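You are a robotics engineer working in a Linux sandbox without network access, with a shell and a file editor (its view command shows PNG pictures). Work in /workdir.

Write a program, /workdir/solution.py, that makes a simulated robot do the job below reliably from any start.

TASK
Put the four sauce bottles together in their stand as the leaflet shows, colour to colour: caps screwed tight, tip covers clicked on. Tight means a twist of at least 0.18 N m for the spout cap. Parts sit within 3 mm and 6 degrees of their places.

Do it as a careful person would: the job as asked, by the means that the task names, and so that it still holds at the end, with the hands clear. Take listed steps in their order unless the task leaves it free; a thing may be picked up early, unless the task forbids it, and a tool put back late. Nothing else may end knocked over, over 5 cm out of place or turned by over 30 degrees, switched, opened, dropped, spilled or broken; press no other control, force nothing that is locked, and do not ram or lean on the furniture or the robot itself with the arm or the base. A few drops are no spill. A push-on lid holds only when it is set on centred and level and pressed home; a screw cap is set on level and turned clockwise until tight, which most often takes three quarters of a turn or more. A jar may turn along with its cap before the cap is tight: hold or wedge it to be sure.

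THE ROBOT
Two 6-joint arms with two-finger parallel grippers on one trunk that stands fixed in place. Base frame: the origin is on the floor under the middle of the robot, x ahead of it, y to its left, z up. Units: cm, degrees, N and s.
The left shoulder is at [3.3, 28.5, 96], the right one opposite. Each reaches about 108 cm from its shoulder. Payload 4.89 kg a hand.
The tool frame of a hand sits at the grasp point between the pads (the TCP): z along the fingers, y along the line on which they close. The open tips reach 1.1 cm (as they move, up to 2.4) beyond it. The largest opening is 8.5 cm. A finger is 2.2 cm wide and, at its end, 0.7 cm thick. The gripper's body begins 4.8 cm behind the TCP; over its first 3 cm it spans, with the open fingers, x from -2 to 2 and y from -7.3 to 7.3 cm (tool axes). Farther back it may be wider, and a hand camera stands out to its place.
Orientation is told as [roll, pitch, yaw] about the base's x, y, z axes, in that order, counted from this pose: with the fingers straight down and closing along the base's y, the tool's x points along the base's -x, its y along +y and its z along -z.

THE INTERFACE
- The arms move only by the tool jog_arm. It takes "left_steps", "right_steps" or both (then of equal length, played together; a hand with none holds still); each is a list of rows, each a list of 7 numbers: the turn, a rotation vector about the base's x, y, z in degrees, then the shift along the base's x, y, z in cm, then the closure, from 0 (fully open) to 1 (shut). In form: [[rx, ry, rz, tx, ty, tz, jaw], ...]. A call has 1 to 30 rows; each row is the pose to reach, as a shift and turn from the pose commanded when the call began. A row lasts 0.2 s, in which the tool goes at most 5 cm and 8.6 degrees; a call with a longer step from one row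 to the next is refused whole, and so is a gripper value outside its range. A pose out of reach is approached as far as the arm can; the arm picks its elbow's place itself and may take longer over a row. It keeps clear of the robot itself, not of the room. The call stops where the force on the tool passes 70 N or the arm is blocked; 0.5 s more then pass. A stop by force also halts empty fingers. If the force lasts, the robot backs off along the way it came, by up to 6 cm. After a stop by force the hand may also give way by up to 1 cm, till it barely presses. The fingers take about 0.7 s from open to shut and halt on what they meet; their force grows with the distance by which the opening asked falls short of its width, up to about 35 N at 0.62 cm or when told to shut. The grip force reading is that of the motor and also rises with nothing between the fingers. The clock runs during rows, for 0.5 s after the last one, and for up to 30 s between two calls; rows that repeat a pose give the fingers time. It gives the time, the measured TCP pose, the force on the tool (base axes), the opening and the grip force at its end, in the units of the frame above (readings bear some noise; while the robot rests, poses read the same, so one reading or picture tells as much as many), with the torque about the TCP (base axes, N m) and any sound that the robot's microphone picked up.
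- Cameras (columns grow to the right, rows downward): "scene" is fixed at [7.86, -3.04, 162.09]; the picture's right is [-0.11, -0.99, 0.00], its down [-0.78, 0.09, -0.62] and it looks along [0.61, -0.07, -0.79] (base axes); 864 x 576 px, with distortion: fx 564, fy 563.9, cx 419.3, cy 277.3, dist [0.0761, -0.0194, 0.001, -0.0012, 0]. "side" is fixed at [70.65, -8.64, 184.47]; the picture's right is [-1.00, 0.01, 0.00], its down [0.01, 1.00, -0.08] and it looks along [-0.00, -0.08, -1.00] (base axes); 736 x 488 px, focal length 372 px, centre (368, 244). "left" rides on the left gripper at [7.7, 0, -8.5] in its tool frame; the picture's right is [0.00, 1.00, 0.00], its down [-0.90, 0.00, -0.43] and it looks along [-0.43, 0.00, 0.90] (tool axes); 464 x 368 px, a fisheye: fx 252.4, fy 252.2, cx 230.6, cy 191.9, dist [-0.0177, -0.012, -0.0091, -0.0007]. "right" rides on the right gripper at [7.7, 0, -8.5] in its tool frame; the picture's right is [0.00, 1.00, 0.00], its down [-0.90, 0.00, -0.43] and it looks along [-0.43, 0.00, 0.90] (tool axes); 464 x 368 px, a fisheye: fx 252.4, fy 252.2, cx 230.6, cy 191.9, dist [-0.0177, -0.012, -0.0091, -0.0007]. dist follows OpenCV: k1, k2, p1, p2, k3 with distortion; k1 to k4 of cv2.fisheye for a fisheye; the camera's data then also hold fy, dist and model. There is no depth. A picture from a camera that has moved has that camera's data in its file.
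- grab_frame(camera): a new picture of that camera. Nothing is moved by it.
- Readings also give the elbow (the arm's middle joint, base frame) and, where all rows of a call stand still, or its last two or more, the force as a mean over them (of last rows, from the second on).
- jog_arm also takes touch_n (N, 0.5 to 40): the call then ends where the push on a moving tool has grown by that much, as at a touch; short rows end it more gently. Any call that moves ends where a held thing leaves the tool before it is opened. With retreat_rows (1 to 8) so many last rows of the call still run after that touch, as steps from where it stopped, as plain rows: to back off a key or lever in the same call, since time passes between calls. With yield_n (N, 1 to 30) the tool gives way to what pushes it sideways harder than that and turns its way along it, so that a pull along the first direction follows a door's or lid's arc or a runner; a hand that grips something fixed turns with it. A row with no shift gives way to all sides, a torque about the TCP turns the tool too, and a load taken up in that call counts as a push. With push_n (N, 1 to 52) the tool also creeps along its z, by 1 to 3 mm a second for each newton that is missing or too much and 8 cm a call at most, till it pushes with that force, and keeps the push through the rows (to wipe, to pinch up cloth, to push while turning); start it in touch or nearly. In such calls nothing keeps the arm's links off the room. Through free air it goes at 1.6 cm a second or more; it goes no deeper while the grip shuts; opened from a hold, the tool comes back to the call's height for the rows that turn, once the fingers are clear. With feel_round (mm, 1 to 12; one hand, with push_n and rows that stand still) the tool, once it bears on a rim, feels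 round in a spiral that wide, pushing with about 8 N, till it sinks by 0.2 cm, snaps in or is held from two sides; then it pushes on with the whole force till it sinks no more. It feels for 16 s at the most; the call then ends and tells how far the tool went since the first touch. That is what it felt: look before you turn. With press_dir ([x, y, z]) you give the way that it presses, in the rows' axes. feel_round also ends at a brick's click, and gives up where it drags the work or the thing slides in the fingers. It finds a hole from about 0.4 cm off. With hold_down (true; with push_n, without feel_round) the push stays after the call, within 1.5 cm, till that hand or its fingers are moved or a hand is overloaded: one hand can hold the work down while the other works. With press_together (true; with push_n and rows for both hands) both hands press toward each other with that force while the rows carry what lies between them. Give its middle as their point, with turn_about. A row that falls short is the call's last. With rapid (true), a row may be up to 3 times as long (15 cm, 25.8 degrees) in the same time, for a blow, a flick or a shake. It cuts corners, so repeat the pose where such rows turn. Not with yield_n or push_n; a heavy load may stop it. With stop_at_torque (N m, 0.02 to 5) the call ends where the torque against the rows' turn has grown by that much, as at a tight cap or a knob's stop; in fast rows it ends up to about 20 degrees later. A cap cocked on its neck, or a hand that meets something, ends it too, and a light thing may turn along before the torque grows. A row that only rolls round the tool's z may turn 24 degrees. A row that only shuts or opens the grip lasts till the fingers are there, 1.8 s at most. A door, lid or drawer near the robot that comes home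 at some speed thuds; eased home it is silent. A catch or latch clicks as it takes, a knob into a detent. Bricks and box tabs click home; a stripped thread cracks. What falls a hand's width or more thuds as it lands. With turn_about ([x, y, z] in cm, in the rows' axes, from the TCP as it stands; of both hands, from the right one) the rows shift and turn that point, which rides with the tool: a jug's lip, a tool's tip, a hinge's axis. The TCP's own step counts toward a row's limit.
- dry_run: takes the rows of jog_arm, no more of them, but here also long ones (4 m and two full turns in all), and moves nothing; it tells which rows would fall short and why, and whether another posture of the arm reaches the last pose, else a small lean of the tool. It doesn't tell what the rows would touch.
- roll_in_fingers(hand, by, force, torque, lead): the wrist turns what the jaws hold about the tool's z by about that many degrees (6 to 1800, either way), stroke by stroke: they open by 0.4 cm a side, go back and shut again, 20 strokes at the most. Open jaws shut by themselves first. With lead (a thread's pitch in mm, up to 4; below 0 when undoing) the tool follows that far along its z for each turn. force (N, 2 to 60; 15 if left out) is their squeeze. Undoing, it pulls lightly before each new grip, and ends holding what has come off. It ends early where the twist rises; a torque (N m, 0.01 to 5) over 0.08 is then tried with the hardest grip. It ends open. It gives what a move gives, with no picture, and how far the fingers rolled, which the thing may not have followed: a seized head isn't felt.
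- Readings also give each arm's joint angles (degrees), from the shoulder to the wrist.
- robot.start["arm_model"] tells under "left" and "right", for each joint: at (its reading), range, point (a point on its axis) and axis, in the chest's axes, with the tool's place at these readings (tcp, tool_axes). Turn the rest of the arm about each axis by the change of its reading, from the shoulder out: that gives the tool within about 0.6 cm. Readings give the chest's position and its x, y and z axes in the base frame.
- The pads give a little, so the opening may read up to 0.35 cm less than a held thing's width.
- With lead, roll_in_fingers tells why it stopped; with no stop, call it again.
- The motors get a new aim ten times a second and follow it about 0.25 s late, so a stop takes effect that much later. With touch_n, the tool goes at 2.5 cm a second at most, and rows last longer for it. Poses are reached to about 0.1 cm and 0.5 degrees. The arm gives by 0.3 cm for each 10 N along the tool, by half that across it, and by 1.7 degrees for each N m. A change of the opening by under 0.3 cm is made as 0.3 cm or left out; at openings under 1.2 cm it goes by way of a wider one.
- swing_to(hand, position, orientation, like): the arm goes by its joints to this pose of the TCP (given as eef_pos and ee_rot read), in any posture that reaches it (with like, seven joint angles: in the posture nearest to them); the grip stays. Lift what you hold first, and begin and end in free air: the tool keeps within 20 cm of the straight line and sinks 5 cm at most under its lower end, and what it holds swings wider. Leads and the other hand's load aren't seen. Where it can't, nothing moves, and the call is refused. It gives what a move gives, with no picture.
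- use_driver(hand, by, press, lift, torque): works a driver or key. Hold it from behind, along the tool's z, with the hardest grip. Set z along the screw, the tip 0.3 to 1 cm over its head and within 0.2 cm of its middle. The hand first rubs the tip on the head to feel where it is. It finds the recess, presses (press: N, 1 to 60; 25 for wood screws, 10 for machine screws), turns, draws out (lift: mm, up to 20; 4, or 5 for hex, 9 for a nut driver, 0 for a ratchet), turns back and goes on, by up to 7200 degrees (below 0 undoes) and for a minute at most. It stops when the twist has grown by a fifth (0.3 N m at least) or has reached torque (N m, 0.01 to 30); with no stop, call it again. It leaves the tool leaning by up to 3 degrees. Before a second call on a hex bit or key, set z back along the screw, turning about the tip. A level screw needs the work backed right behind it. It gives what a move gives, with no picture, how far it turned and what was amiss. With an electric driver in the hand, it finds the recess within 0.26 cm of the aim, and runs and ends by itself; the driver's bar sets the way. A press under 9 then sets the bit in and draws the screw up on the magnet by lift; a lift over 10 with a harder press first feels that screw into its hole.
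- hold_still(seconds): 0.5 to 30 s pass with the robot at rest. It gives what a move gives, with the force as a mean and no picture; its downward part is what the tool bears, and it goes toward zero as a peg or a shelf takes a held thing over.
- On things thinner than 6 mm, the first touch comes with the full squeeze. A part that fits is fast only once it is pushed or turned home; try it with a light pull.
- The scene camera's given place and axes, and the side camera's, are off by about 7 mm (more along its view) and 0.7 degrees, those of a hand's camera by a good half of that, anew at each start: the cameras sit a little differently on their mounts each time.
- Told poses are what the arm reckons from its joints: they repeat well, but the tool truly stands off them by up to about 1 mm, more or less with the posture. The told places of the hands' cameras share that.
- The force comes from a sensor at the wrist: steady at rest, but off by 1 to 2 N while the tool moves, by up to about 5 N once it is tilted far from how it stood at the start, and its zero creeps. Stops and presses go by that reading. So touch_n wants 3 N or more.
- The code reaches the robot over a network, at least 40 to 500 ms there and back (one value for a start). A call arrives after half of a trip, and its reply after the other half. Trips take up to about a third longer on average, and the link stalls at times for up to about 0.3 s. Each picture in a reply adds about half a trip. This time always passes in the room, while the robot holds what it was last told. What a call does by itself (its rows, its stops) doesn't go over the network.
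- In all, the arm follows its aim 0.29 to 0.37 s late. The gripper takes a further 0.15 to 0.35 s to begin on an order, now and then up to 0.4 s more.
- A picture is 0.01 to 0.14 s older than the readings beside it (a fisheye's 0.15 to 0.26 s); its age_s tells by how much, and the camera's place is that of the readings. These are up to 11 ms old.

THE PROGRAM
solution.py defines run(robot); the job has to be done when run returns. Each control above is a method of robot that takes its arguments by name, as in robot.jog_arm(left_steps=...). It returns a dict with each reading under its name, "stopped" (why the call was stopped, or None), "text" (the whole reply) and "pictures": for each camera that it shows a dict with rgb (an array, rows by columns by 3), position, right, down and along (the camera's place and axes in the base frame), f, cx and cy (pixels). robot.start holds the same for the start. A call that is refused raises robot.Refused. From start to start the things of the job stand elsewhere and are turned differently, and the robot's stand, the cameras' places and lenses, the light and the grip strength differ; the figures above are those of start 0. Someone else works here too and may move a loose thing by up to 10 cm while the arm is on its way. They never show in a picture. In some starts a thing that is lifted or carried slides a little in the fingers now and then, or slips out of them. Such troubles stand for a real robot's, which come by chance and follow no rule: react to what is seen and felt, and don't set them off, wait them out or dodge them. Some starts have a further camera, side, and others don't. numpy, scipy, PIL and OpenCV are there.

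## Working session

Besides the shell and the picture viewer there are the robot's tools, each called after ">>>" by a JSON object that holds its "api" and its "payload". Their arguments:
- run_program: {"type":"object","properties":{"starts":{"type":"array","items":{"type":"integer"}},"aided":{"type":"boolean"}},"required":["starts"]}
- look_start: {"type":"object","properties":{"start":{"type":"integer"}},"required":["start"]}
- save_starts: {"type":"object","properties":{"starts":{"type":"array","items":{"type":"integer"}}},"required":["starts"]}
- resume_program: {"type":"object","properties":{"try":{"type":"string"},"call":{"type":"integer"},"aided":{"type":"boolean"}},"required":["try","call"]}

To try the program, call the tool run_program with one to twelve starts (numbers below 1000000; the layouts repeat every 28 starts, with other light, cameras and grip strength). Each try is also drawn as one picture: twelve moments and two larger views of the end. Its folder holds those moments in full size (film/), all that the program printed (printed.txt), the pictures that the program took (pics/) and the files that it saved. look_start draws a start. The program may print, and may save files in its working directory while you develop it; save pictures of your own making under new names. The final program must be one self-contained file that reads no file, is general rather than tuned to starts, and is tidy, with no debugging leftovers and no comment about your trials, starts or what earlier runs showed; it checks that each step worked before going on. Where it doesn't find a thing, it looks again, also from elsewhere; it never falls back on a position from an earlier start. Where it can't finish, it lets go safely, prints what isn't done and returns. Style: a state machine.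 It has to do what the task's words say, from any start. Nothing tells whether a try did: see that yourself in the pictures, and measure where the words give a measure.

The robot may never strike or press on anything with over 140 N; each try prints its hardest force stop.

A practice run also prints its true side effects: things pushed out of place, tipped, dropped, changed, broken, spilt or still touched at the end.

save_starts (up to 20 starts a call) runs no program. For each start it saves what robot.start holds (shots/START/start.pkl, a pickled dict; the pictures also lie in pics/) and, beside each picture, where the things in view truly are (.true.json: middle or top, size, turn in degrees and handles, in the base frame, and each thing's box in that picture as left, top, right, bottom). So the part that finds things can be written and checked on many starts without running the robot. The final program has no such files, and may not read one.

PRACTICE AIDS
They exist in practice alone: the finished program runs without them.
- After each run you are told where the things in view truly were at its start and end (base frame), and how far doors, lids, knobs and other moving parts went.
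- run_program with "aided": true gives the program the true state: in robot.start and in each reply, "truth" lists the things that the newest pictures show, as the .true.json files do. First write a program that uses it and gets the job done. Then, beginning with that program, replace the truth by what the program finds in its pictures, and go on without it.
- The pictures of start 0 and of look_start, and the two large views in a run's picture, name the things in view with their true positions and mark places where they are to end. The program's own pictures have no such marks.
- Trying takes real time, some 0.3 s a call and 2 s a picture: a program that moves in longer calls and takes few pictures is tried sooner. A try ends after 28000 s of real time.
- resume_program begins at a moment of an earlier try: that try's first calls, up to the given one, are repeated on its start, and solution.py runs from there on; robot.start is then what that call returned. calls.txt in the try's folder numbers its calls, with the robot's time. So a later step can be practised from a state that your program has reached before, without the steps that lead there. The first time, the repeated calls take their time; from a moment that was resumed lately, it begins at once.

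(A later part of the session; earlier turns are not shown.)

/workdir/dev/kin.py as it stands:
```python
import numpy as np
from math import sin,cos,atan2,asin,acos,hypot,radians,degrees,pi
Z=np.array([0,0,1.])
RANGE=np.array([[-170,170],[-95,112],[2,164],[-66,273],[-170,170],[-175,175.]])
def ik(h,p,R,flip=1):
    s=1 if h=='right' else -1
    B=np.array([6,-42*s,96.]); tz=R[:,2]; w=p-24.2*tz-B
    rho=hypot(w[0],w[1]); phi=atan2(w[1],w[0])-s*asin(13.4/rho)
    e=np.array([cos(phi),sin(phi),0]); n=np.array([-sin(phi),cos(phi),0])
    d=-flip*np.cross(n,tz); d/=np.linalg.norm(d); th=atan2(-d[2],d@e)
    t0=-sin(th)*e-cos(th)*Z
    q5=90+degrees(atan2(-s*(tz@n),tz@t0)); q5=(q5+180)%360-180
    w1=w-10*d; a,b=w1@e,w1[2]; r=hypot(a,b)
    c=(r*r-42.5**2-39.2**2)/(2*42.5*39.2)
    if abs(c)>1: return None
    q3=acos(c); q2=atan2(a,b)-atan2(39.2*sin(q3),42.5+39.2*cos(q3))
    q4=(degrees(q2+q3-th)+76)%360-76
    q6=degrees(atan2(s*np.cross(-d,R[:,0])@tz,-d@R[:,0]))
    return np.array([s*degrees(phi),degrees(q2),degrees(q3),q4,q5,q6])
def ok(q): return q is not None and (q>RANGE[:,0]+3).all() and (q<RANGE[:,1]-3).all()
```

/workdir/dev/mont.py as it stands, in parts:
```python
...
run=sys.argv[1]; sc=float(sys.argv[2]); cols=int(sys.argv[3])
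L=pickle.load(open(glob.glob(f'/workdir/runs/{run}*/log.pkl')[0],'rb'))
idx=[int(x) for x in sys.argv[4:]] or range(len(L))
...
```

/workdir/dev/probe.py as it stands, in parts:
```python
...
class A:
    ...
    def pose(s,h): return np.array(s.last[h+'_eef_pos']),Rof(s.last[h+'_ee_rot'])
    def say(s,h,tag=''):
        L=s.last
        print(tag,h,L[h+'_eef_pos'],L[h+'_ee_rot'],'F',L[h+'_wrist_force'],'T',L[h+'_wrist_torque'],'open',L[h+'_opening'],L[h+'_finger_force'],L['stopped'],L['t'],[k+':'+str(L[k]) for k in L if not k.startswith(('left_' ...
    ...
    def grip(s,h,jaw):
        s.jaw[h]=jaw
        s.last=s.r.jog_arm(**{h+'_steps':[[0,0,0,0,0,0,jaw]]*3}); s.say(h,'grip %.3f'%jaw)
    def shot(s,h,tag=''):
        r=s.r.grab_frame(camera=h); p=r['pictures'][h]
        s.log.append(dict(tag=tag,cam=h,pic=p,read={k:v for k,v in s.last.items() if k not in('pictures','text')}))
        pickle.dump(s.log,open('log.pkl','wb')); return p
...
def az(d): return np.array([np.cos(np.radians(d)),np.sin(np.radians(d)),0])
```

View /workdir/tmp/a.png

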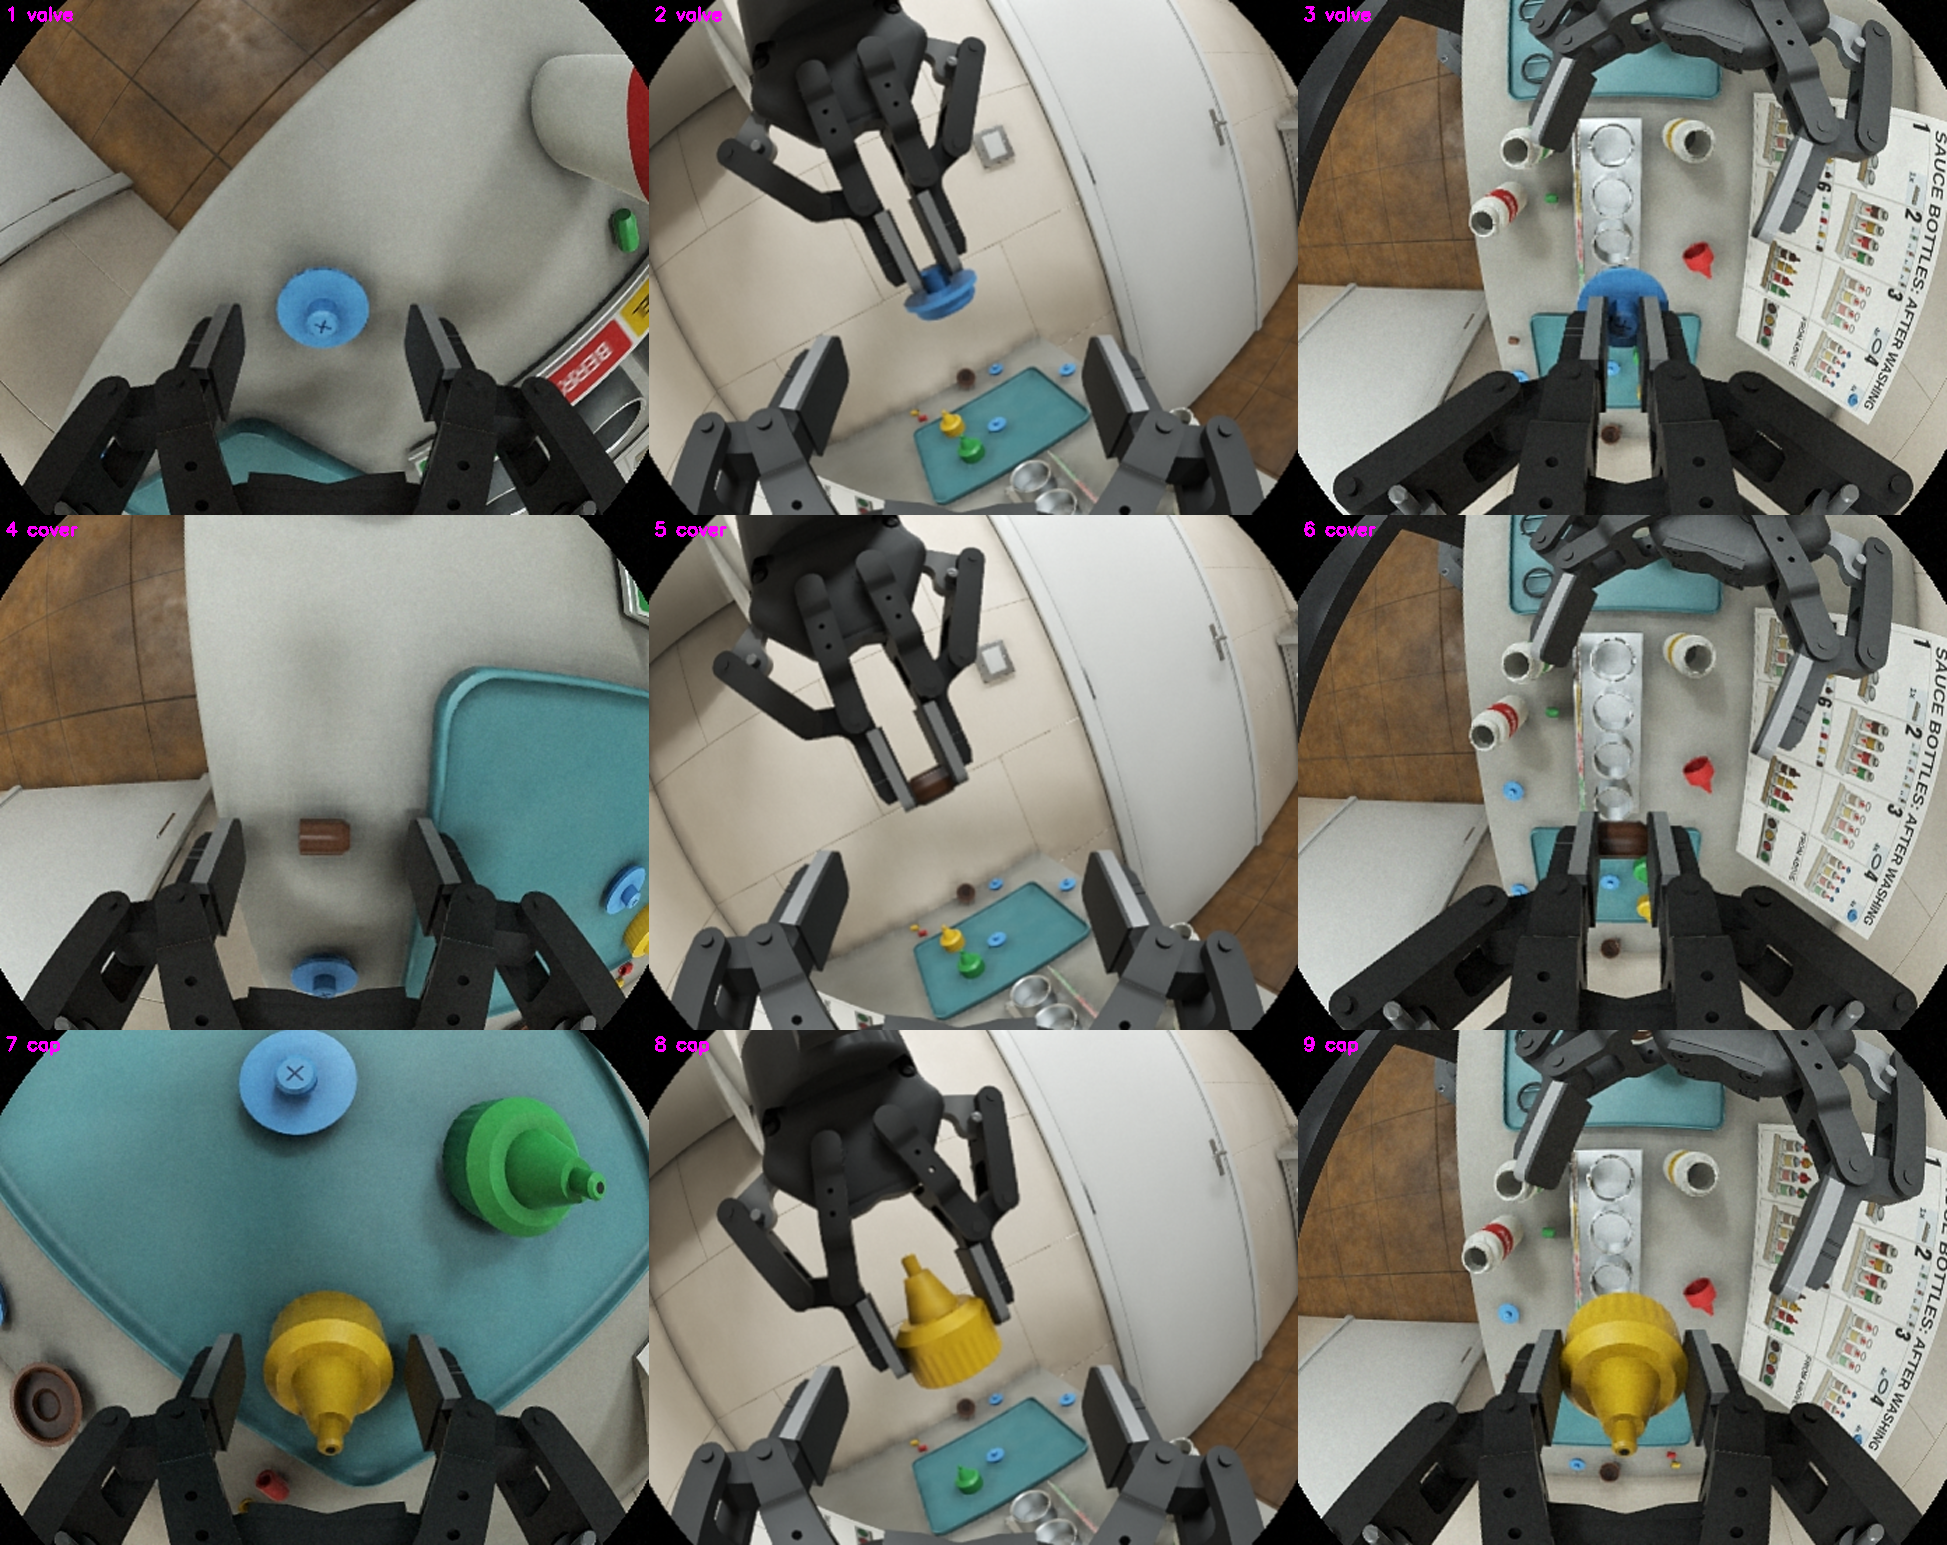

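```bash
cd /workdir; grep " left " runs/005*/printed.txt; python3 -c "
import pickle
L=pickle.load(open('runs/005_start0/log.pkl','rb'))
print(L[2]['read']); print({k:v for k,v in L[2]['pic'].items() if k!='rgb'})"
```

```text
[ 55  16 115] left [55.02, 16.04, 114.96] [0.0, -0.1, 0.0] F [0.3, -0.5, -0.1] T [0.07, 0.05, 0.0] open 8.53 0.1 None 26.4 []
[ 59.87   2.13 108.72] left [58.9, 4.68, 110.06] [-111.5, 64.6, 2.5] F [0.8, -0.2, 0.7] T [0.05, 0.04, -0.08] open 8.53 0.0 None 30.8 ['left hand out of reach, approached as far as the arm can:row 17 (row 17: joint 6 at its end (1 is at the shoulder); short by 0.7 cm and 9.0 degrees)']
{'stopped': None, 't': 44.6, 'left_eef_pos': [58.9, 4.72, 110.07], 'left_ee_rot': [-111.4, 64.6, 2.6], 'left_wrist_force': [1.1, -0.3, 1.5], 'left_wrist_torque': [0.15, 0.1, -0.11], 'left_opening': 8.53, 'left_finger_force': 0.0, 'left_joint angles': [2.3, 38.1, 0.0, 108.0, 257.2, 25.9, 175.2], 'left_elbow': [32.19, 40.3, 129.49], 'right_eef_pos': [61.96, -0.04, 114.49], 'right_ee_rot': [0.1, 0.0, -45.2], 'right_wrist_force': [0.0, 0.2, -0.2], 'right_wrist_torque': [-0.03, 0.01, 0.01], 'right_opening': 1.19, 'right_finger_force': 34.2, 'right_joint angles': [25.8, 27.7, 0.0, 54.9, 82.7, 90.0, 71.0], 'right_elbow': [23.5, -32.79, 133.61], "right joints allow a turn about the tool's z of": [100.0, -240.0], 'chest position': [-0.01, 0.01, 96.01], 'chest axes': [[1.0, 0.0, 0.0], [0.0, 1.0, 0.0], [0.0, 0.0, 1.0]]}
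{'position': array([ 52.44,  12.3 , 115.68]), 'right': array([-0.8234, -0.4023, -0.4002]), 'down': array([ 0.2282,  0.4109, -0.8827]), 'along': array([ 0.5196, -0.8181, -0.2465]), 'f': 252.4, 'cx': 230.6, 'cy': 191.9, 'fy': 252.2, 'dist': array([-0.0177, -0.012 , -0.0091, -0.0007]), 'model': 'fisheye', 'age_s': 0.154}
```

```bash
cd /workdir; cat > dev/vis.py <<'E'
import numpy as np, cv2, pickle, glob
from scipy.spatial.transform import Rotation as Rot
from scipy.optimize import least_squares
R0=np.diag([-1.,1,-1]); Z=np.array([0,0,1.])
def Rof(rpy): return Rot.from_euler('xyz',rpy,degrees=True).as_matrix()@R0
def unit(v): v=np.asarray(v,float); return v/np.linalg.norm(v,axis=-1,keepdims=True)
class View:
    def __init__(s,p,cal=np.zeros(6)):
        s.p=p; s.rgb=p['rgb']; s.pos0=np.array(p['position']); s.R0=Rot.from_matrix(np.array([p['right'],p['down'],p['along']]).T).as_matrix()
        s.f=np.array([p['f'],p.get('fy',p['f'])]); s.c=np.array([p['cx'],p['cy']]); s.k=p.get('dist'); s.set(cal)
    def set(s,cal):
        s.pos=s.pos0+s.R0@cal[:3]; s.R=s.R0@Rot.from_rotvec(cal[3:6],degrees=True).as_matrix(); return s
    def dist(s,t): k=s.k; t2=t*t; return t*(1+t2*(k[0]+t2*(k[1]+t2*(k[2]+t2*k[3]))))
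    def project(s,P):
        c=(P-s.pos)@s.R; r=np.hypot(c[...,0],c[...,1])+1e-9; t=np.minimum(np.arctan2(r,c[...,2]),1.35)
        return s.c+s.f*c[...,:2]*(s.dist(t)/r)[...,None]
    def rays(s,uv):
        q=(np.asarray(uv,float)-s.c)/s.f; r=np.linalg.norm(q,axis=-1)+1e-9
        T=np.linspace(0,1.3,600); t=np.interp(r,s.dist(T),T)
        return np.concatenate([q*(np.sin(t)/r)[...,None],np.cos(t)[...,None]],-1)@s.R.T
    def onz(s,uv,z):
        d=s.rays(uv); return s.pos+d*((z-s.pos[2])/d[...,2])[...,None]
    def sample(s,uv,img=None):
        img=s.rgb if img is None else img
        return cv2.remap(img,uv[...,0].astype('f4'),uv[...,1].astype('f4'),cv2.INTER_CUBIC)
    def plane(s,o,ex,ey,xr,yr,res):
        x,y=np.meshgrid(np.arange(*xr,res),np.arange(yr[1],yr[0],-res))
        return s.sample(s.project(np.array(o)+x[...,None]*ex+y[...,None]*ey))
def load(run): return pickle.load(open(glob.glob(f'/workdir/runs/{run}*/log.pkl')[0],'rb'))
def grid(im,xr,yr,res,step=1):
    im=im.copy(); ov=im.copy()
    for x in np.arange(np.ceil(xr[0]/step)*step,xr[1],step):
        c=int(round((x-xr[0])/res)); cv2.line(ov,(c,0),(c,im.shape[0]),(255,0,255),1); cv2.putText(im,'%g'%x,(c+2,12),0,0.4,(255,0,255),1)
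    for y in np.arange(np.ceil(yr[0]/step)*step,yr[1],step):
        c=int(round((yr[1]-y)/res)); cv2.line(ov,(0,c),(im.shape[1],c),(255,0,255),1); cv2.putText(im,'%g'%y,(2,c-2),0,0.4,(255,0,255),1)
    return cv2.addWeighted(im,0.7,ov,0.3,0)
def save(ims,cols=None,name='a'):
    ims=list(ims); cols=cols or len(ims)
    H=max(i.shape[0] for i in ims); W=max(i.shape[1] for i in ims)
    ims=[np.pad(i,((0,H-i.shape[0]),(0,W-i.shape[1]),(0,0))) for i in ims]
    while len(ims)%cols: ims.append(ims[0]*0)
    cv2.imwrite(f'/workdir/tmp/{name}.png',np.vstack([np.hstack(ims[r:r+cols]) for r in range(0,len(ims),cols)])[...,::-1])
E
cat > tmp/t.py <<'E'
import sys; sys.path.insert(0,'dev')
from vis import *
np.set_printoptions(precision=3,suppress=True)
for e in load('004')+load('005')[:4]:
    h=e['cam']; v=View(e['pic']); R=Rof(e['read'][h+'_ee_rot']); p=np.array(e['read'][h+'_eef_pos'])
    print(h,R.T@(v.pos-p),(R.T@v.R)[:,2],(R.T@v.R)[:,0])
for i in range(6):
    d=pickle.load(open(f'shots/{i}/start.pkl','rb'))
    for h in('left','right'):
        v=View(d['pictures'][h]); R=Rof(d[h+'_ee_rot']); p=np.array(d[h+'_eef_pos'])
        print(i,h,R.T@(v.pos-p),(R.T@v.R)[:,2],(R.T@v.R)[:,0],v.f,v.c,v.k)
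L=load('004')
U=np.array([1,-1,0])/2**.5; V=np.array([1,1,0])/2**.5
ims=[grid(View(L[i]['pic']).plane([66,-7,76.8],U,V,(-16,16),(-7,7),0.025),(-16,16),(-7,7),0.025) for i in (3,4)]
save(ims,1)
E
python3 tmp/t.py
```

```text
left [ 7.723  0.028 -8.423] [-0.431 -0.     0.902] [-0.001  1.    -0.   ]
left [ 7.715  0.006 -8.447] [-0.432 -0.     0.902] [-0.001  1.    -0.001]
left [ 7.755  0.013 -8.464] [-0.432 -0.001  0.902] [-0.001  1.     0.001]
left [ 7.743  0.005 -8.427] [-0.431 -0.001  0.903] [-0.002  1.    -0.   ]
right [ 7.771  0.09  -8.447] [-0.43  -0.001  0.903] [-0.001  1.     0.001]
right [ 7.77   0.145 -8.374] [-0.43  -0.001  0.903] [-0.002  1.    -0.   ]
right [ 7.794  0.048 -8.43 ] [-0.432 -0.001  0.902] [-0.001  1.     0.001]
right [ 7.784  0.034 -8.438] [-0.43   0.001  0.903] [-0.001  1.    -0.001]
right [ 7.775  0.09  -8.434] [-0.43  -0.001  0.903] [-0.001  1.     0.   ]
right [ 7.78  0.07 -8.36] [-0.431 -0.001  0.902] [-0.001  1.     0.   ]
left [ 7.688  0.028 -8.459] [-0.429 -0.     0.903] [-0.001  1.    -0.   ]
right [ 7.757  0.065 -8.43 ] [-0.431 -0.001  0.903] [-0.001  1.     0.   ]
0 left [ 7.685  0.    -8.503] [-0.431 -0.001  0.903] [-0.001  1.     0.   ] [252.4 252.2] [230.6 191.9] [-0.018 -0.012 -0.009 -0.001]
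0 right [ 7.79  0.09 -8.43] [-0.431 -0.001  0.902] [-0.001  1.     0.   ] [252.4 252.2] [230.6 191.9] [-0.018 -0.012 -0.009 -0.001]
1 left [ 7.67  0.   -8.48] [-0.431  0.     0.902] [0.002 1.    0.001] [252.4 252.2] [230.6 191.9] [-0.018 -0.012 -0.009 -0.001]
1 right [ 7.76  0.07 -8.44] [-0.431  0.001  0.902] [0.002 1.    0.   ] [252.4 252.2] [230.6 191.9] [-0.018 -0.012 -0.009 -0.001]
2 left [ 7.72 -0.01 -8.46] [-0.429 -0.001  0.903] [-0.001  1.     0.   ] [252.4 252.2] [230.6 191.9] [-0.018 -0.012 -0.009 -0.001]
2 right [ 7.78  0.07 -8.44] [-0.429 -0.     0.903] [-0.001  1.    -0.   ] [252.4 252.2] [230.6 191.9] [-0.018 -0.012 -0.009 -0.001]
3 left [ 7.73  0.01 -8.47] [-0.431  0.     0.902] [-0.001  1.    -0.001] [252.4 252.2] [230.6 191.9] [-0.018 -0.012 -0.009 -0.001]
3 right [ 7.78   0.066 -8.43 ] [-0.432  0.     0.902] [ 0.  1. -0.] [252.4 252.2] [230.6 191.9] [-0.018 -0.012 -0.009 -0.001]
4 left [ 7.67  0.   -8.47] [-0.43   0.001  0.903] [-0.001  1.    -0.001] [252.4 252.2] [230.6 191.9] [-0.018 -0.012 -0.009 -0.001]
4 right [ 7.8   0.07 -8.43] [-0.43   0.001  0.903] [-0.     1.    -0.001] [252.4 252.2] [230.6 191.9] [-0.018 -0.012 -0.009 -0.001]
5 left [ 7.715  0.007 -8.483] [-0.43   0.001  0.903] [ 0.001  1.    -0.001] [252.4 252.2] [230.6 191.9] [-0.018 -0.012 -0.009 -0.001]
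5 right [ 7.795  0.075 -8.424] [-0.43   0.002  0.903] [ 0.001  1.    -0.002] [252.4 252.2] [230.6 191.9] [-0.018 -0.012 -0.009 -0.001]
```

View /workdir/tmp/a.png

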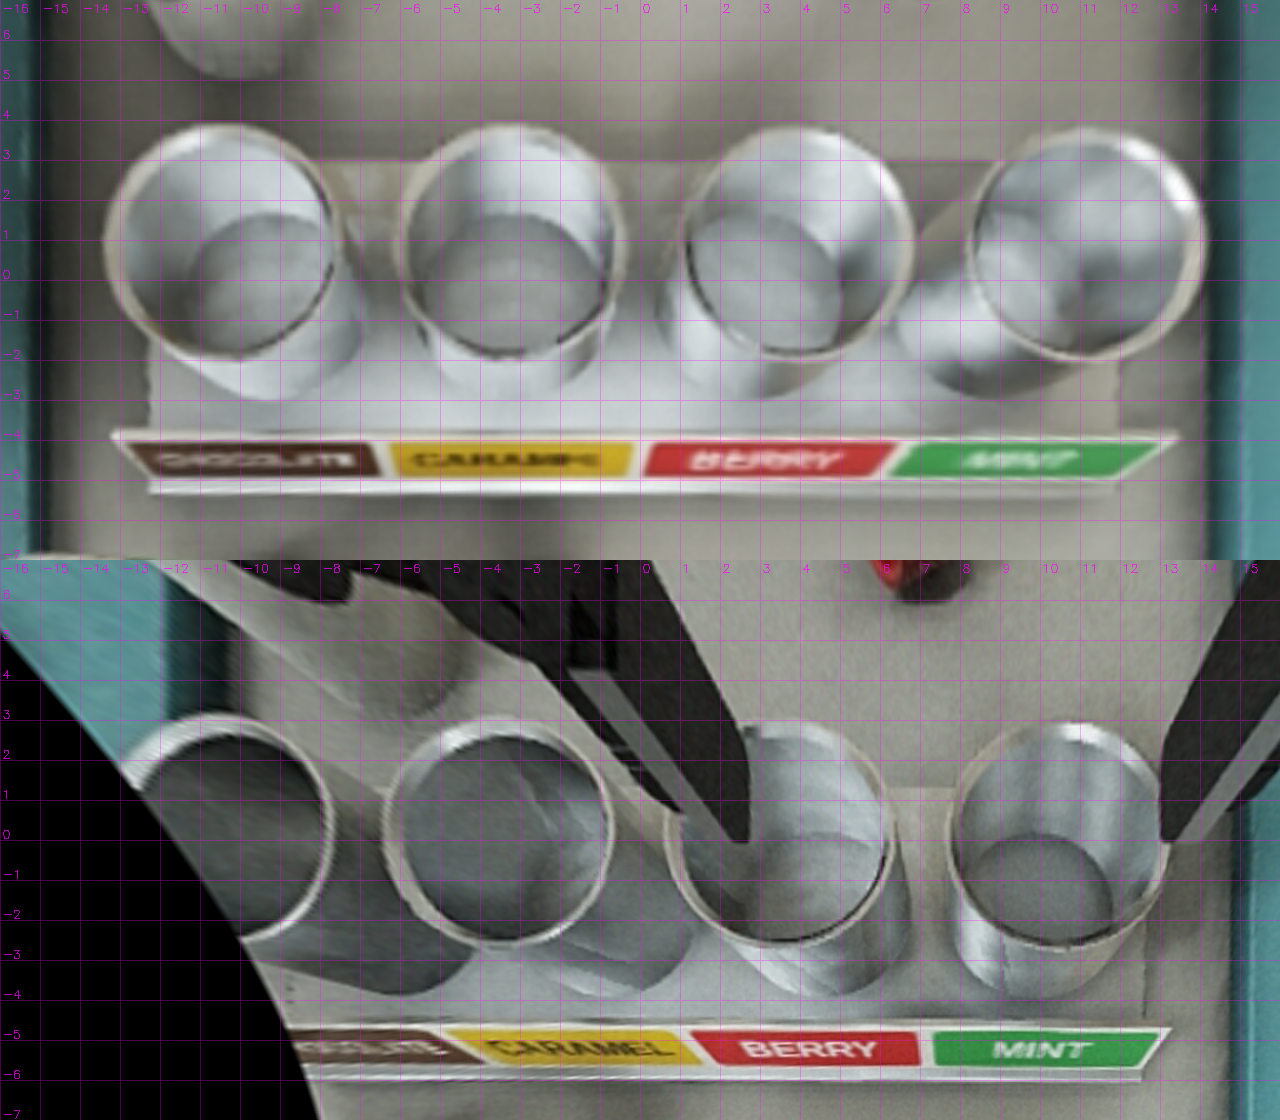

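```bash
cd /workdir; cat >> dev/probe.py <<'E'
from kin import ik, ok
def swing(tz):
    ax=np.cross(-Z,tz); s=np.linalg.norm(ax)
    return ax/(s+1e-12)*np.arctan2(s,-tz[2])
def split(R):
    sw=swing(R[:,2]); M=Rot.from_rotvec(-sw).as_matrix()@R@R0.T
    return sw,np.arctan2(M[1,0],M[0,0])
def join(sw,yaw): return (Rot.from_rotvec(sw)*Rot.from_rotvec(yaw*Z)).as_matrix()@R0
def Ry(yaw,tilt=0,toward=0):
    "yaw in degrees; fingers lean by tilt toward azimuth"
    return join(np.cross(-Z,az(toward))*np.radians(tilt),np.radians(yaw))
def mv(s,h,p=None,R=None,jaw=None,step=4,quiet=True,**kw):
    if jaw is not None: s.jaw[h]=jaw
    p0,Ra=s.pose(h); p=p0 if p is None else np.array(p,float); R=Ra if R is None else R
    s0,y0=split(Ra); s1,y1=split(R); dy=(y1-y0+np.pi)%(2*np.pi)-np.pi
    for d in (dy,dy-np.sign(dy)*2*np.pi):
        n=int(max(np.linalg.norm(p-p0)/step,np.degrees(abs(d)+np.linalg.norm(s1-s0))/8))+1
        W=[(p0+(p-p0)*k/n,join(s0+(s1-s0)*k/n,y0+d*k/n)) for k in range(1,n+1)]
        Q=[ik(h,*w) for w in [(p0,Ra)]+W]
        if all(ok(q) for q in Q[1:]) and (Q[0] is None or np.abs(np.diff(Q,axis=0)).max()<60): break
    else: raise Exception(f'no path {h} {p} {Q[-1]}')
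    while W:
        p0,Ra=s.pose(h); part,W=W[:20],W[20:]
        rows=[[float(x) for x in [*Rot.from_matrix(r@Ra.T).as_rotvec(degrees=True),*(q-p0),s.jaw[h]]] for q,r in part]
        s.last=s.r.jog_arm(**{h+'_steps':rows},**kw)
        if s.last['stopped']: break
    if not quiet or s.last['stopped']: s.say(h,str(np.round(p,2)))
A.mv=mv
E
cat > solution.py <<'E'
import sys; sys.path.insert(0,'/workdir/dev')
from probe import *
def run(robot):
    a=A(robot)
    import json
    st=[t for t in robot.start['truth']['things'] if t['name']=='bottle stand'][0] if isinstance(robot.start['truth'],dict) else [t for t in robot.start['truth'] if t['name']=='bottle stand'][0]
    C=np.array(st['centre']); C[2]=72
    pickle.dump(robot.start['truth'],open('truth.pkl','wb'))
    park={'left':[35,50,108],'right':[35,-50,108]}
    a.mv('right',park['right'],R0)
    for h in('left','right'):
        c=C-V*4
        for z,yaw,tilt,tw in [(20,45,0,0),(20,135,0,0),(20,-45,0,0),(20,-120 if h=='right' else -135,0,0),(28,45,0,0),(20,45,25,45),(20,45,20,-45),(20,45,20,135),(20,-45,25,0),(20,135,25,0)]:
            try: a.mv(h,c+Z*z,Ry(yaw,tilt,tw))
            except Exception as e: print(e); continue
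            a.shot(h,f'{z} {yaw} {tilt}')
        a.mv(h,C+U*28-V*2+Z*20-[12,0,0] if h=='right' else C-U*12-V*8+Z*20,Ry(45))
        for j in (0,0.5,0.85):
            a.grip(h,j); a.shot(h,f'jaw {j}')
        a.grip(h,0)
        p,R=a.pose(h)
        for d in ([0.1,0,0],[0.1,0,0],[0.1,0,0],[0.05,0.05,0],[0.05,0.05,0],[-0.1,0,0.1],[-0.1,0,0.1],[3,0,0],[3,0,0],[3,0,0]):
            a.mv(h,p+d,R); q,Rq=a.pose(h); print(d,np.round(q-p-d,2),np.round(Rot.from_matrix(Rq@R.T).as_rotvec(degrees=True),2))
        for k in range(3):
            a.last=robot.jog_arm(**{h+'_steps':[[0]*7]}); q,Rq=a.pose(h); print('still',np.round(q-p-d,2),np.round(Rot.from_matrix(Rq@R.T).as_rotvec(degrees=True),2))
        for k in range(6):
            a.last=robot.jog_arm(**{h+'_steps':[[0,0,0,0.05,0,0,0]]}); q,Rq=a.pose(h); print('step',np.round(q-p-d,2),np.round(Rot.from_matrix(Rq@R.T).as_rotvec(degrees=True),2))
        a.mv(h,a.pose(h)[0]+Z*8); a.mv(h,park[h],R0)
E
cat > dev/p.sh <<'E'
#!/bin/bash
# print the log of a run
cat /workdir/runs/$1*/printed.txt | cut -c1-${2:-220}
E
chmod +x dev/p.sh
```

```text
(no output)
```

>>> {"api": "run_program", "payload": {"starts": [0], "aided": true}}

```text
start 0: the program ran to its end; ended at 144 s after 105 calls; force stops 0; side effects: none; picture: runs/006_start0/film.png
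truly, at the start (base frame, cm): bottle stand middle [66.0, -7.0, 74.4], turned -45.0 degrees; chocolate bottle middle [46.9, 17.7, 79.1], turned -45.0 degrees; neck seal middle [38.0, 16.0, 73.6], turned -45.0 degrees; drip valve middle [62.1, -25.6, 73.0], turned 165.0 degrees; caramel bottle middle [64.9, 8.7, 78.5], turned 49.0 degrees; neck seal middle [44.4, 9.6, 73.6], turned -45.0 degrees; drip valve middle [86.5, -27.5, 73.6], turned -45.0 degrees; berry bottle middle [53.5, -15.3, 78.5], turned 121.0 degrees; neck seal middle [36.6, 8.2, 73.6], turned -45.0 degrees; drip valve middle [76.3, -43.0, 73.0], turned -115.0 degrees; mint bottle middle [51.2, -5.9, 78.5], turned -128.0 degrees; neck seal middle [43.7, 1.8, 73.6], turned -45.0 degrees; drip valve middle [94.5, -45.8, 73.0], turned -3.0 degrees; spout cap middle [100.8, -42.3, 73.7], turned -49.0 degrees; tip cover middle [70.1, -36.2, 72.7], turned 132.0 degrees; spout cap middle [96.0, -26.4, 75.3], turned -45.0 degrees
truly, at the end (base frame, cm): bottle stand middle [66.0, -7.0, 74.4], turned -45.0 degrees; chocolate bottle middle [46.9, 17.7, 79.1], turned -45.0 degrees; neck seal middle [38.0, 16.0, 73.6], turned -45.0 degrees; drip valve middle [62.1, -25.6, 73.0], turned 165.0 degrees; caramel bottle middle [64.9, 8.7, 78.5], turned 49.0 degrees; neck seal middle [44.4, 9.6, 73.6], turned -45.0 degrees; drip valve middle [86.5, -27.5, 73.6], turned -45.0 degrees; berry bottle middle [53.5, -15.3, 78.5], turned 121.0 degrees; neck seal middle [36.6, 8.2, 73.6], turned -45.0 degrees; drip valve middle [76.3, -43.0, 73.0], turned -115.0 degrees; mint bottle middle [51.2, -5.9, 78.5], turned -128.0 degrees; neck seal middle [43.7, 1.8, 73.6], turned -45.0 degrees; drip valve middle [94.5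, -45.8, 73.0], turned -3.0 degrees; spout cap middle [100.8, -42.3, 73.7], turned -49.0 degrees; tip cover middle [70.1, -36.2, 72.7], turned 132.0 degrees; spout cap middle [96.0, -26.4, 75.3], turned -45.0 degrees
grip 0.000 left [51.91, -4.17, 91.99] [-0.2, 0.0, 44.8] F [-0.2, -0.9, 0.1] T [0.13, -0.02, -0.01] open 8.53 0.0 None 44.2 []
grip 0.500 left [51.91, -4.17, 91.99] [-0.2, 0.0, 44.8] F [-0.1, -0.7, 0.3] T [0.09, 0.0, 0.0] open 4.32 0.0 None 46.2 []
grip 0.850 left [51.91, -4.17, 91.99] [-0.2, 0.0, 44.8] F [-0.2, -0.7, 0.2] T [0.1, -0.02, 0.0] open 1.25 0.1 None 48.3 []
grip 0.000 left [51.91, -4.17, 91.99] [-0.2, 0.0, 44.8] F [-0.2, -0.9, 0.2] T [0.14, -0.03, 0.0] open 8.53 0.1 None 50.5 []
[0.1, 0, 0] [0.   0.01 0.  ] [0. 0. 0.]
[0.1, 0, 0] [0. 0. 0.] [0. 0. 0.]
[0.1, 0, 0] [0.   0.01 0.  ] [0. 0. 0.]
[0.05, 0.05, 0] [ 0.05 -0.04  0.  ] [0. 0. 0.]
[0.05, 0.05, 0] [-0.02  0.07  0.01] [0. 0. 0.]
[-0.1, 0, 0.1] [0.01 0.01 0.03] [0. 0. 0.]
[-0.1, 0, 0.1] [ 0.02 -0.07  0.03] [0. 0. 0.]
[3, 0, 0] [-0.03  0.08 -0.05] [ 0.    0.14 -0.  ]
[3, 0, 0] [-0.04 -0.01 -0.04] [0. 0. 0.]
[3, 0, 0] [ 0.05 -0.01  0.03] [0. 0. 0.]
still [ 0.05 -0.02  0.03] [0. 0. 0.]
still [ 0.05 -0.02  0.03] [0. 0. 0.]
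still [ 0.05 -0.02  0.03] [0. 0. 0.]
step [ 0.05 -0.02  0.03] [0. 0. 0.]
step [ 0.16 -0.04  0.06] [0. 0. 0.]
step [ 0.17 -0.05  0.07] [0. 0. 0.]
step [ 0.24 -0.04  0.07] [0. 0. 0.]
step [ 0.25 -0.04  0.07] [0. 0. 0.]
step [ 0.34 -0.06  0.06] [0. 0. 0.]
grip 0.000 right [72.38, -28.19, 92.01] [0.2, -0.2, 44.9] F [-0.4, 0.7, 0.1] T [-0.11, -0.04, 0.01] open 8.53 0.0 None 115.4 []
grip 0.500 right [72.38, -28.19, 92.01] [0.2, -0.2, 44.9] F [-0.3, 0.8, 0.1] T [-0.14, -0.02, 0.01] open 4.29 0.0 None 117.4 []
grip 0.850 right [72.38, -28.19, 92.01] [0.2, -0.2, 44.9] F [-0.3, 0.8, 0.4] T [-0.14, -0.02, 0.0] open 1.28 0.1 None 119.3 []
grip 0.000 right [72.38, -28.19, 92.01] [0.2, -0.2, 44.9] F [-0.1, 0.5, 0.0] T [-0.09, 0.0, 0.0] open 8.53 0.2 None 121.5 []
[0.1, 0, 0] [0.01 0.   0.01] [0. 0. 0.]
[0.1, 0, 0] [0.01 0.   0.01] [0. 0. 0.]
[0.1, 0, 0] [0.01 0.   0.01] [0. 0. 0.]
[0.05, 0.05, 0] [-0.06 -0.02 -0.01] [0. 0. 0.]
[0.05, 0.05, 0] [ 0.06 -0.04  0.01] [0. 0. 0.]
[-0.1, 0, 0.1] [-0.02  0.03 -0.  ] [0. 0. 0.]
[-0.1, 0, 0.1] [-0.02  0.03 -0.  ] [0. 0. 0.]
[3, 0, 0] [-0.02 -0.01 -0.02] [-0.  -0.   0.1]
[3, 0, 0] [-0.02 -0.01 -0.04] [0. 0. 0.]
[3, 0, 0] [0.08 0.   0.07] [0. 0. 0.]
still [0.07 0.   0.06] [0. 0. 0.]
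still [0.07 0.   0.07] [0. 0. 0.]
still [0.07 0.01 0.07] [0. 0. 0.]
step [0.07 0.01 0.07] [0. 0. 0.]
step [ 0.19 -0.01  0.06] [0. 0. 0.]
step [0.19 0.   0.07] [0. 0. 0.]
step [ 0.26 -0.05  0.07] [0. 0. 0.]
step [ 0.27 -0.04  0.08] [0. 0. 0.]
step [0.36 0.03 0.09] [0. 0. 0.]
```

```bash
cd /workdir; cat > dev/ba.py <<'E'
from vis import *
import itertools
def tri(views,uv):
    A=np.zeros((3,3)); b=np.zeros(3)
    for v,q in zip(views,uv):
        d=v.rays(q); M=np.eye(3)-np.outer(d,d); A+=M; b+=M@v.pos
    return np.linalg.solve(A,b)
def matches(views):
    sift=cv2.SIFT_create(contrastThreshold=0.02); F=[]
    for v in views:
        g=cv2.resize(cv2.cvtColor(v.rgb,cv2.COLOR_RGB2GRAY),None,fx=2,fy=2,interpolation=cv2.INTER_CUBIC)
        k,d=sift.detectAndCompute(g,None); uv=(np.array([x.pt for x in k])-0.25-0.5)/2
        keep=(np.linalg.norm(uv-v.c,axis=1)<235)&((uv[:,1]<225)|((abs(uv[:,0]-v.c[0])<70)&(uv[:,1]<335)))
        F.append((uv[keep],d[keep]))
    M=[]
    for i,j in itertools.combinations(range(len(views)),2):
        mm=[m for m,n in cv2.BFMatcher().knnMatch(F[i][1],F[j][1],k=2) if m.distance<0.72*n.distance]
        if mm: M.append((i,j,F[i][0][[m.queryIdx for m in mm]],F[j][0][[m.trainIdx for m in mm]]))
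    return M
def epi(a,b,ua,ub):
    da,db=a.rays(ua),b.rays(ub); t=b.pos-a.pos
    n=np.cross(da,db); e=n@t
    ga=np.cross(db,t); ga-=da*np.sum(ga*da,1)[:,None]; gb=np.cross(t,da); gb-=db*np.sum(gb*db,1)[:,None]
    return 252*e/np.sqrt(np.sum(ga**2+gb**2,1))
def calibrate(views,M=None,intr=False):
    M=M or matches(views); f0,c0=views[0].f.copy(),views[0].c.copy()
    def res(x,M):
        for v in views:
            v.set(x[:6])
            if intr: v.f=f0+x[6]
        return np.concatenate([epi(views[i],views[j],a,b) for i,j,a,b in M])
    x=np.zeros(7 if intr else 6)
    for sc,cut in((3,15),(1,4),(0.5,2)):
        res(x,M); M=[(i,j,a[k],b[k]) for i,j,a,b in M for k in [abs(epi(views[i],views[j],a,b))<cut] if k.any()]
        r=least_squares(res,x,args=(M,),loss='cauchy',f_scale=sc); x=r.x
    e=res(x,M)
    return x,len(e),np.median(abs(e))*1.48,np.sqrt(np.diag(np.linalg.inv(r.jac.T@r.jac)))*0.5
E
cat > tmp/t.py <<'E'
import sys; sys.path.insert(0,'dev')
from ba import *
np.set_printoptions(precision=3,suppress=True,linewidth=200)
L=load('006')
for h in('left','right'):
    es=[e for e in L if e['cam']==h][:11]
    for intr in(False,True):
        print(h,calibrate([View(e['pic']) for e in es],intr=intr))
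    print(h,calibrate([View(e['pic']) for e in es[::2]]))
    print(h,calibrate([View(e['pic']) for e in es[1::2]]))
save([cv2.resize(e['pic']['rgb'],None,fx=1.4,fy=1.4,interpolation=cv2.INTER_CUBIC) for e in L if 'jaw' in e['tag']],3)
E
time python3 tmp/t.py
```

```text
left (array([ 0.279, -0.283,  0.179, -0.297,  0.076, -0.055]), 1596, np.float64(0.38571185610019754), array([0.022, 0.022, 0.035, 0.025, 0.031, 0.028]))
left (array([ 0.285, -0.288,  0.197, -0.302,  0.068, -0.048, -0.109]), 1602, np.float64(0.38477418913697436), array([0.022, 0.022, 0.087, 0.025, 0.031, 0.028, 0.489]))
left (array([ 0.272, -0.309,  0.317, -0.316, -0.002,  0.094]), 519, np.float64(0.40805367816408655), array([0.046, 0.046, 0.051, 0.058, 0.067, 0.057]))
left (array([   384392.823,  -4258818.1  , -13203907.624,        -0.239,         0.021,        -0.126]), 240, np.float64(0.2533907391602916), array([9.703e+10, 1.075e+12, 3.333e+12, 8.462e-02, 6.918e-02, 7.494e-02]))
right (array([-0.001,  0.61 ,  0.219,  0.05 , -0.209,  0.079]), 1983, np.float64(0.6373901246082289), array([0.016, 0.02 , 0.038, 0.025, 0.025, 0.03 ]))
right (array([-0.   ,  0.616, -0.276,  0.051, -0.2  ,  0.055,  2.997]), 1989, np.float64(0.6637085516000553), array([0.02 , 0.023, 0.122, 0.028, 0.029, 0.032, 0.731]))
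right (array([-0.006,  0.497,  0.119, -0.106, -0.293,  0.339]), 619, np.float64(0.6238564520646817), array([0.03 , 0.045, 0.067, 0.061, 0.047, 0.066]))
right (array([ -0.046,  -2.746, -12.75 ,   0.125,  -0.059,  -0.24 ]), 338, np.float64(0.31381092069535343), array([ 0.099,  3.312, 12.792,  0.069,  0.067,  0.057]))
real	0m21.030s
user	0m34.595s
sys	0m0.692s
```

View /workdir/tmp/a.png

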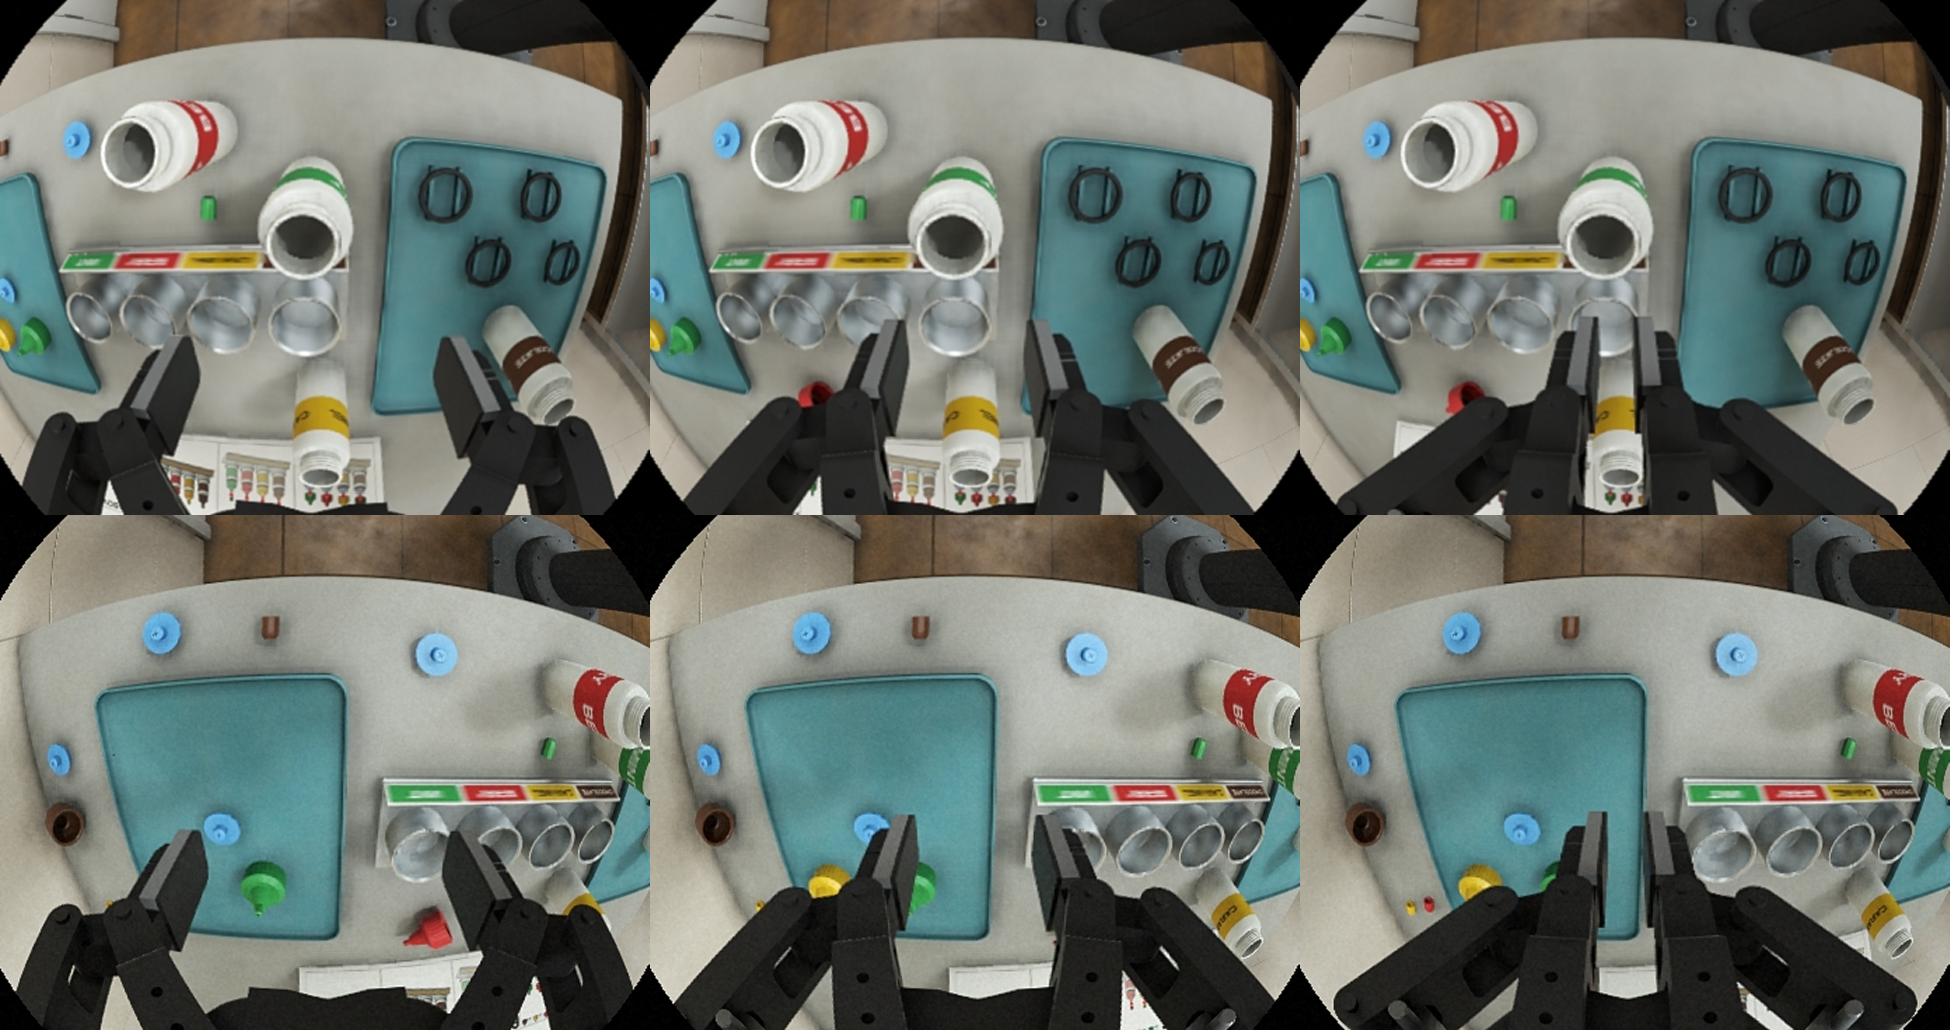

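```bash
cd /workdir; cat > tmp/t.py <<'E'
import sys; sys.path.insert(0,'dev')
from vis import *
import itertools
np.set_printoptions(precision=3,suppress=True,linewidth=200)
L=load('006')
cal={'left':np.array([ 0.279, -0.283,  0.179, -0.297,  0.076, -0.055]),'right':np.array([-0.001,  0.61 ,  0.219,  0.05 , -0.209,  0.079])}
def tip(w): return 1.1+np.sqrt(5.75**2-(w/2-0.55)**2)-4.4
ims=[]
for e in L:
    if 'jaw' not in e['tag'] or '0.85' in e['tag']: continue
    h=e['cam']; v=View(e['pic'],cal[h]); R=Rof(e['read'][h+'_ee_rot']); p=np.array(e['read'][h+'_eef_pos']); w=e['read'][h+'_opening']
    S=4; im=cv2.resize((255*(v.rgb/255)**0.55).astype('u1'),None,fx=S,fy=S,interpolation=cv2.INTER_CUBIC)
    for sg in(1,-1):
        C=np.array([[x,sg*y,z] for x in(-1.1,1.1) for y in(w/2,w/2+.7) for z in(tip(w)-3.75,tip(w))])
        for i,j in itertools.combinations(range(8),2):
            if bin(i^j).count('1')==1:
                P=np.linspace(C[i],C[j],10)@R.T+p
                cv2.polylines(im,[(((v.project(P)+.5)*S-.5)*16).astype('i4')],False,(255,0,255),1,cv2.LINE_AA,4)
    ims.append(im[200*S:])
save(ims[:1]+ims[2:],1)
E
time python3 tmp/t.py
```

```text
real	0m0.605s
user	0m0.700s
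sys	0m0.113s
```

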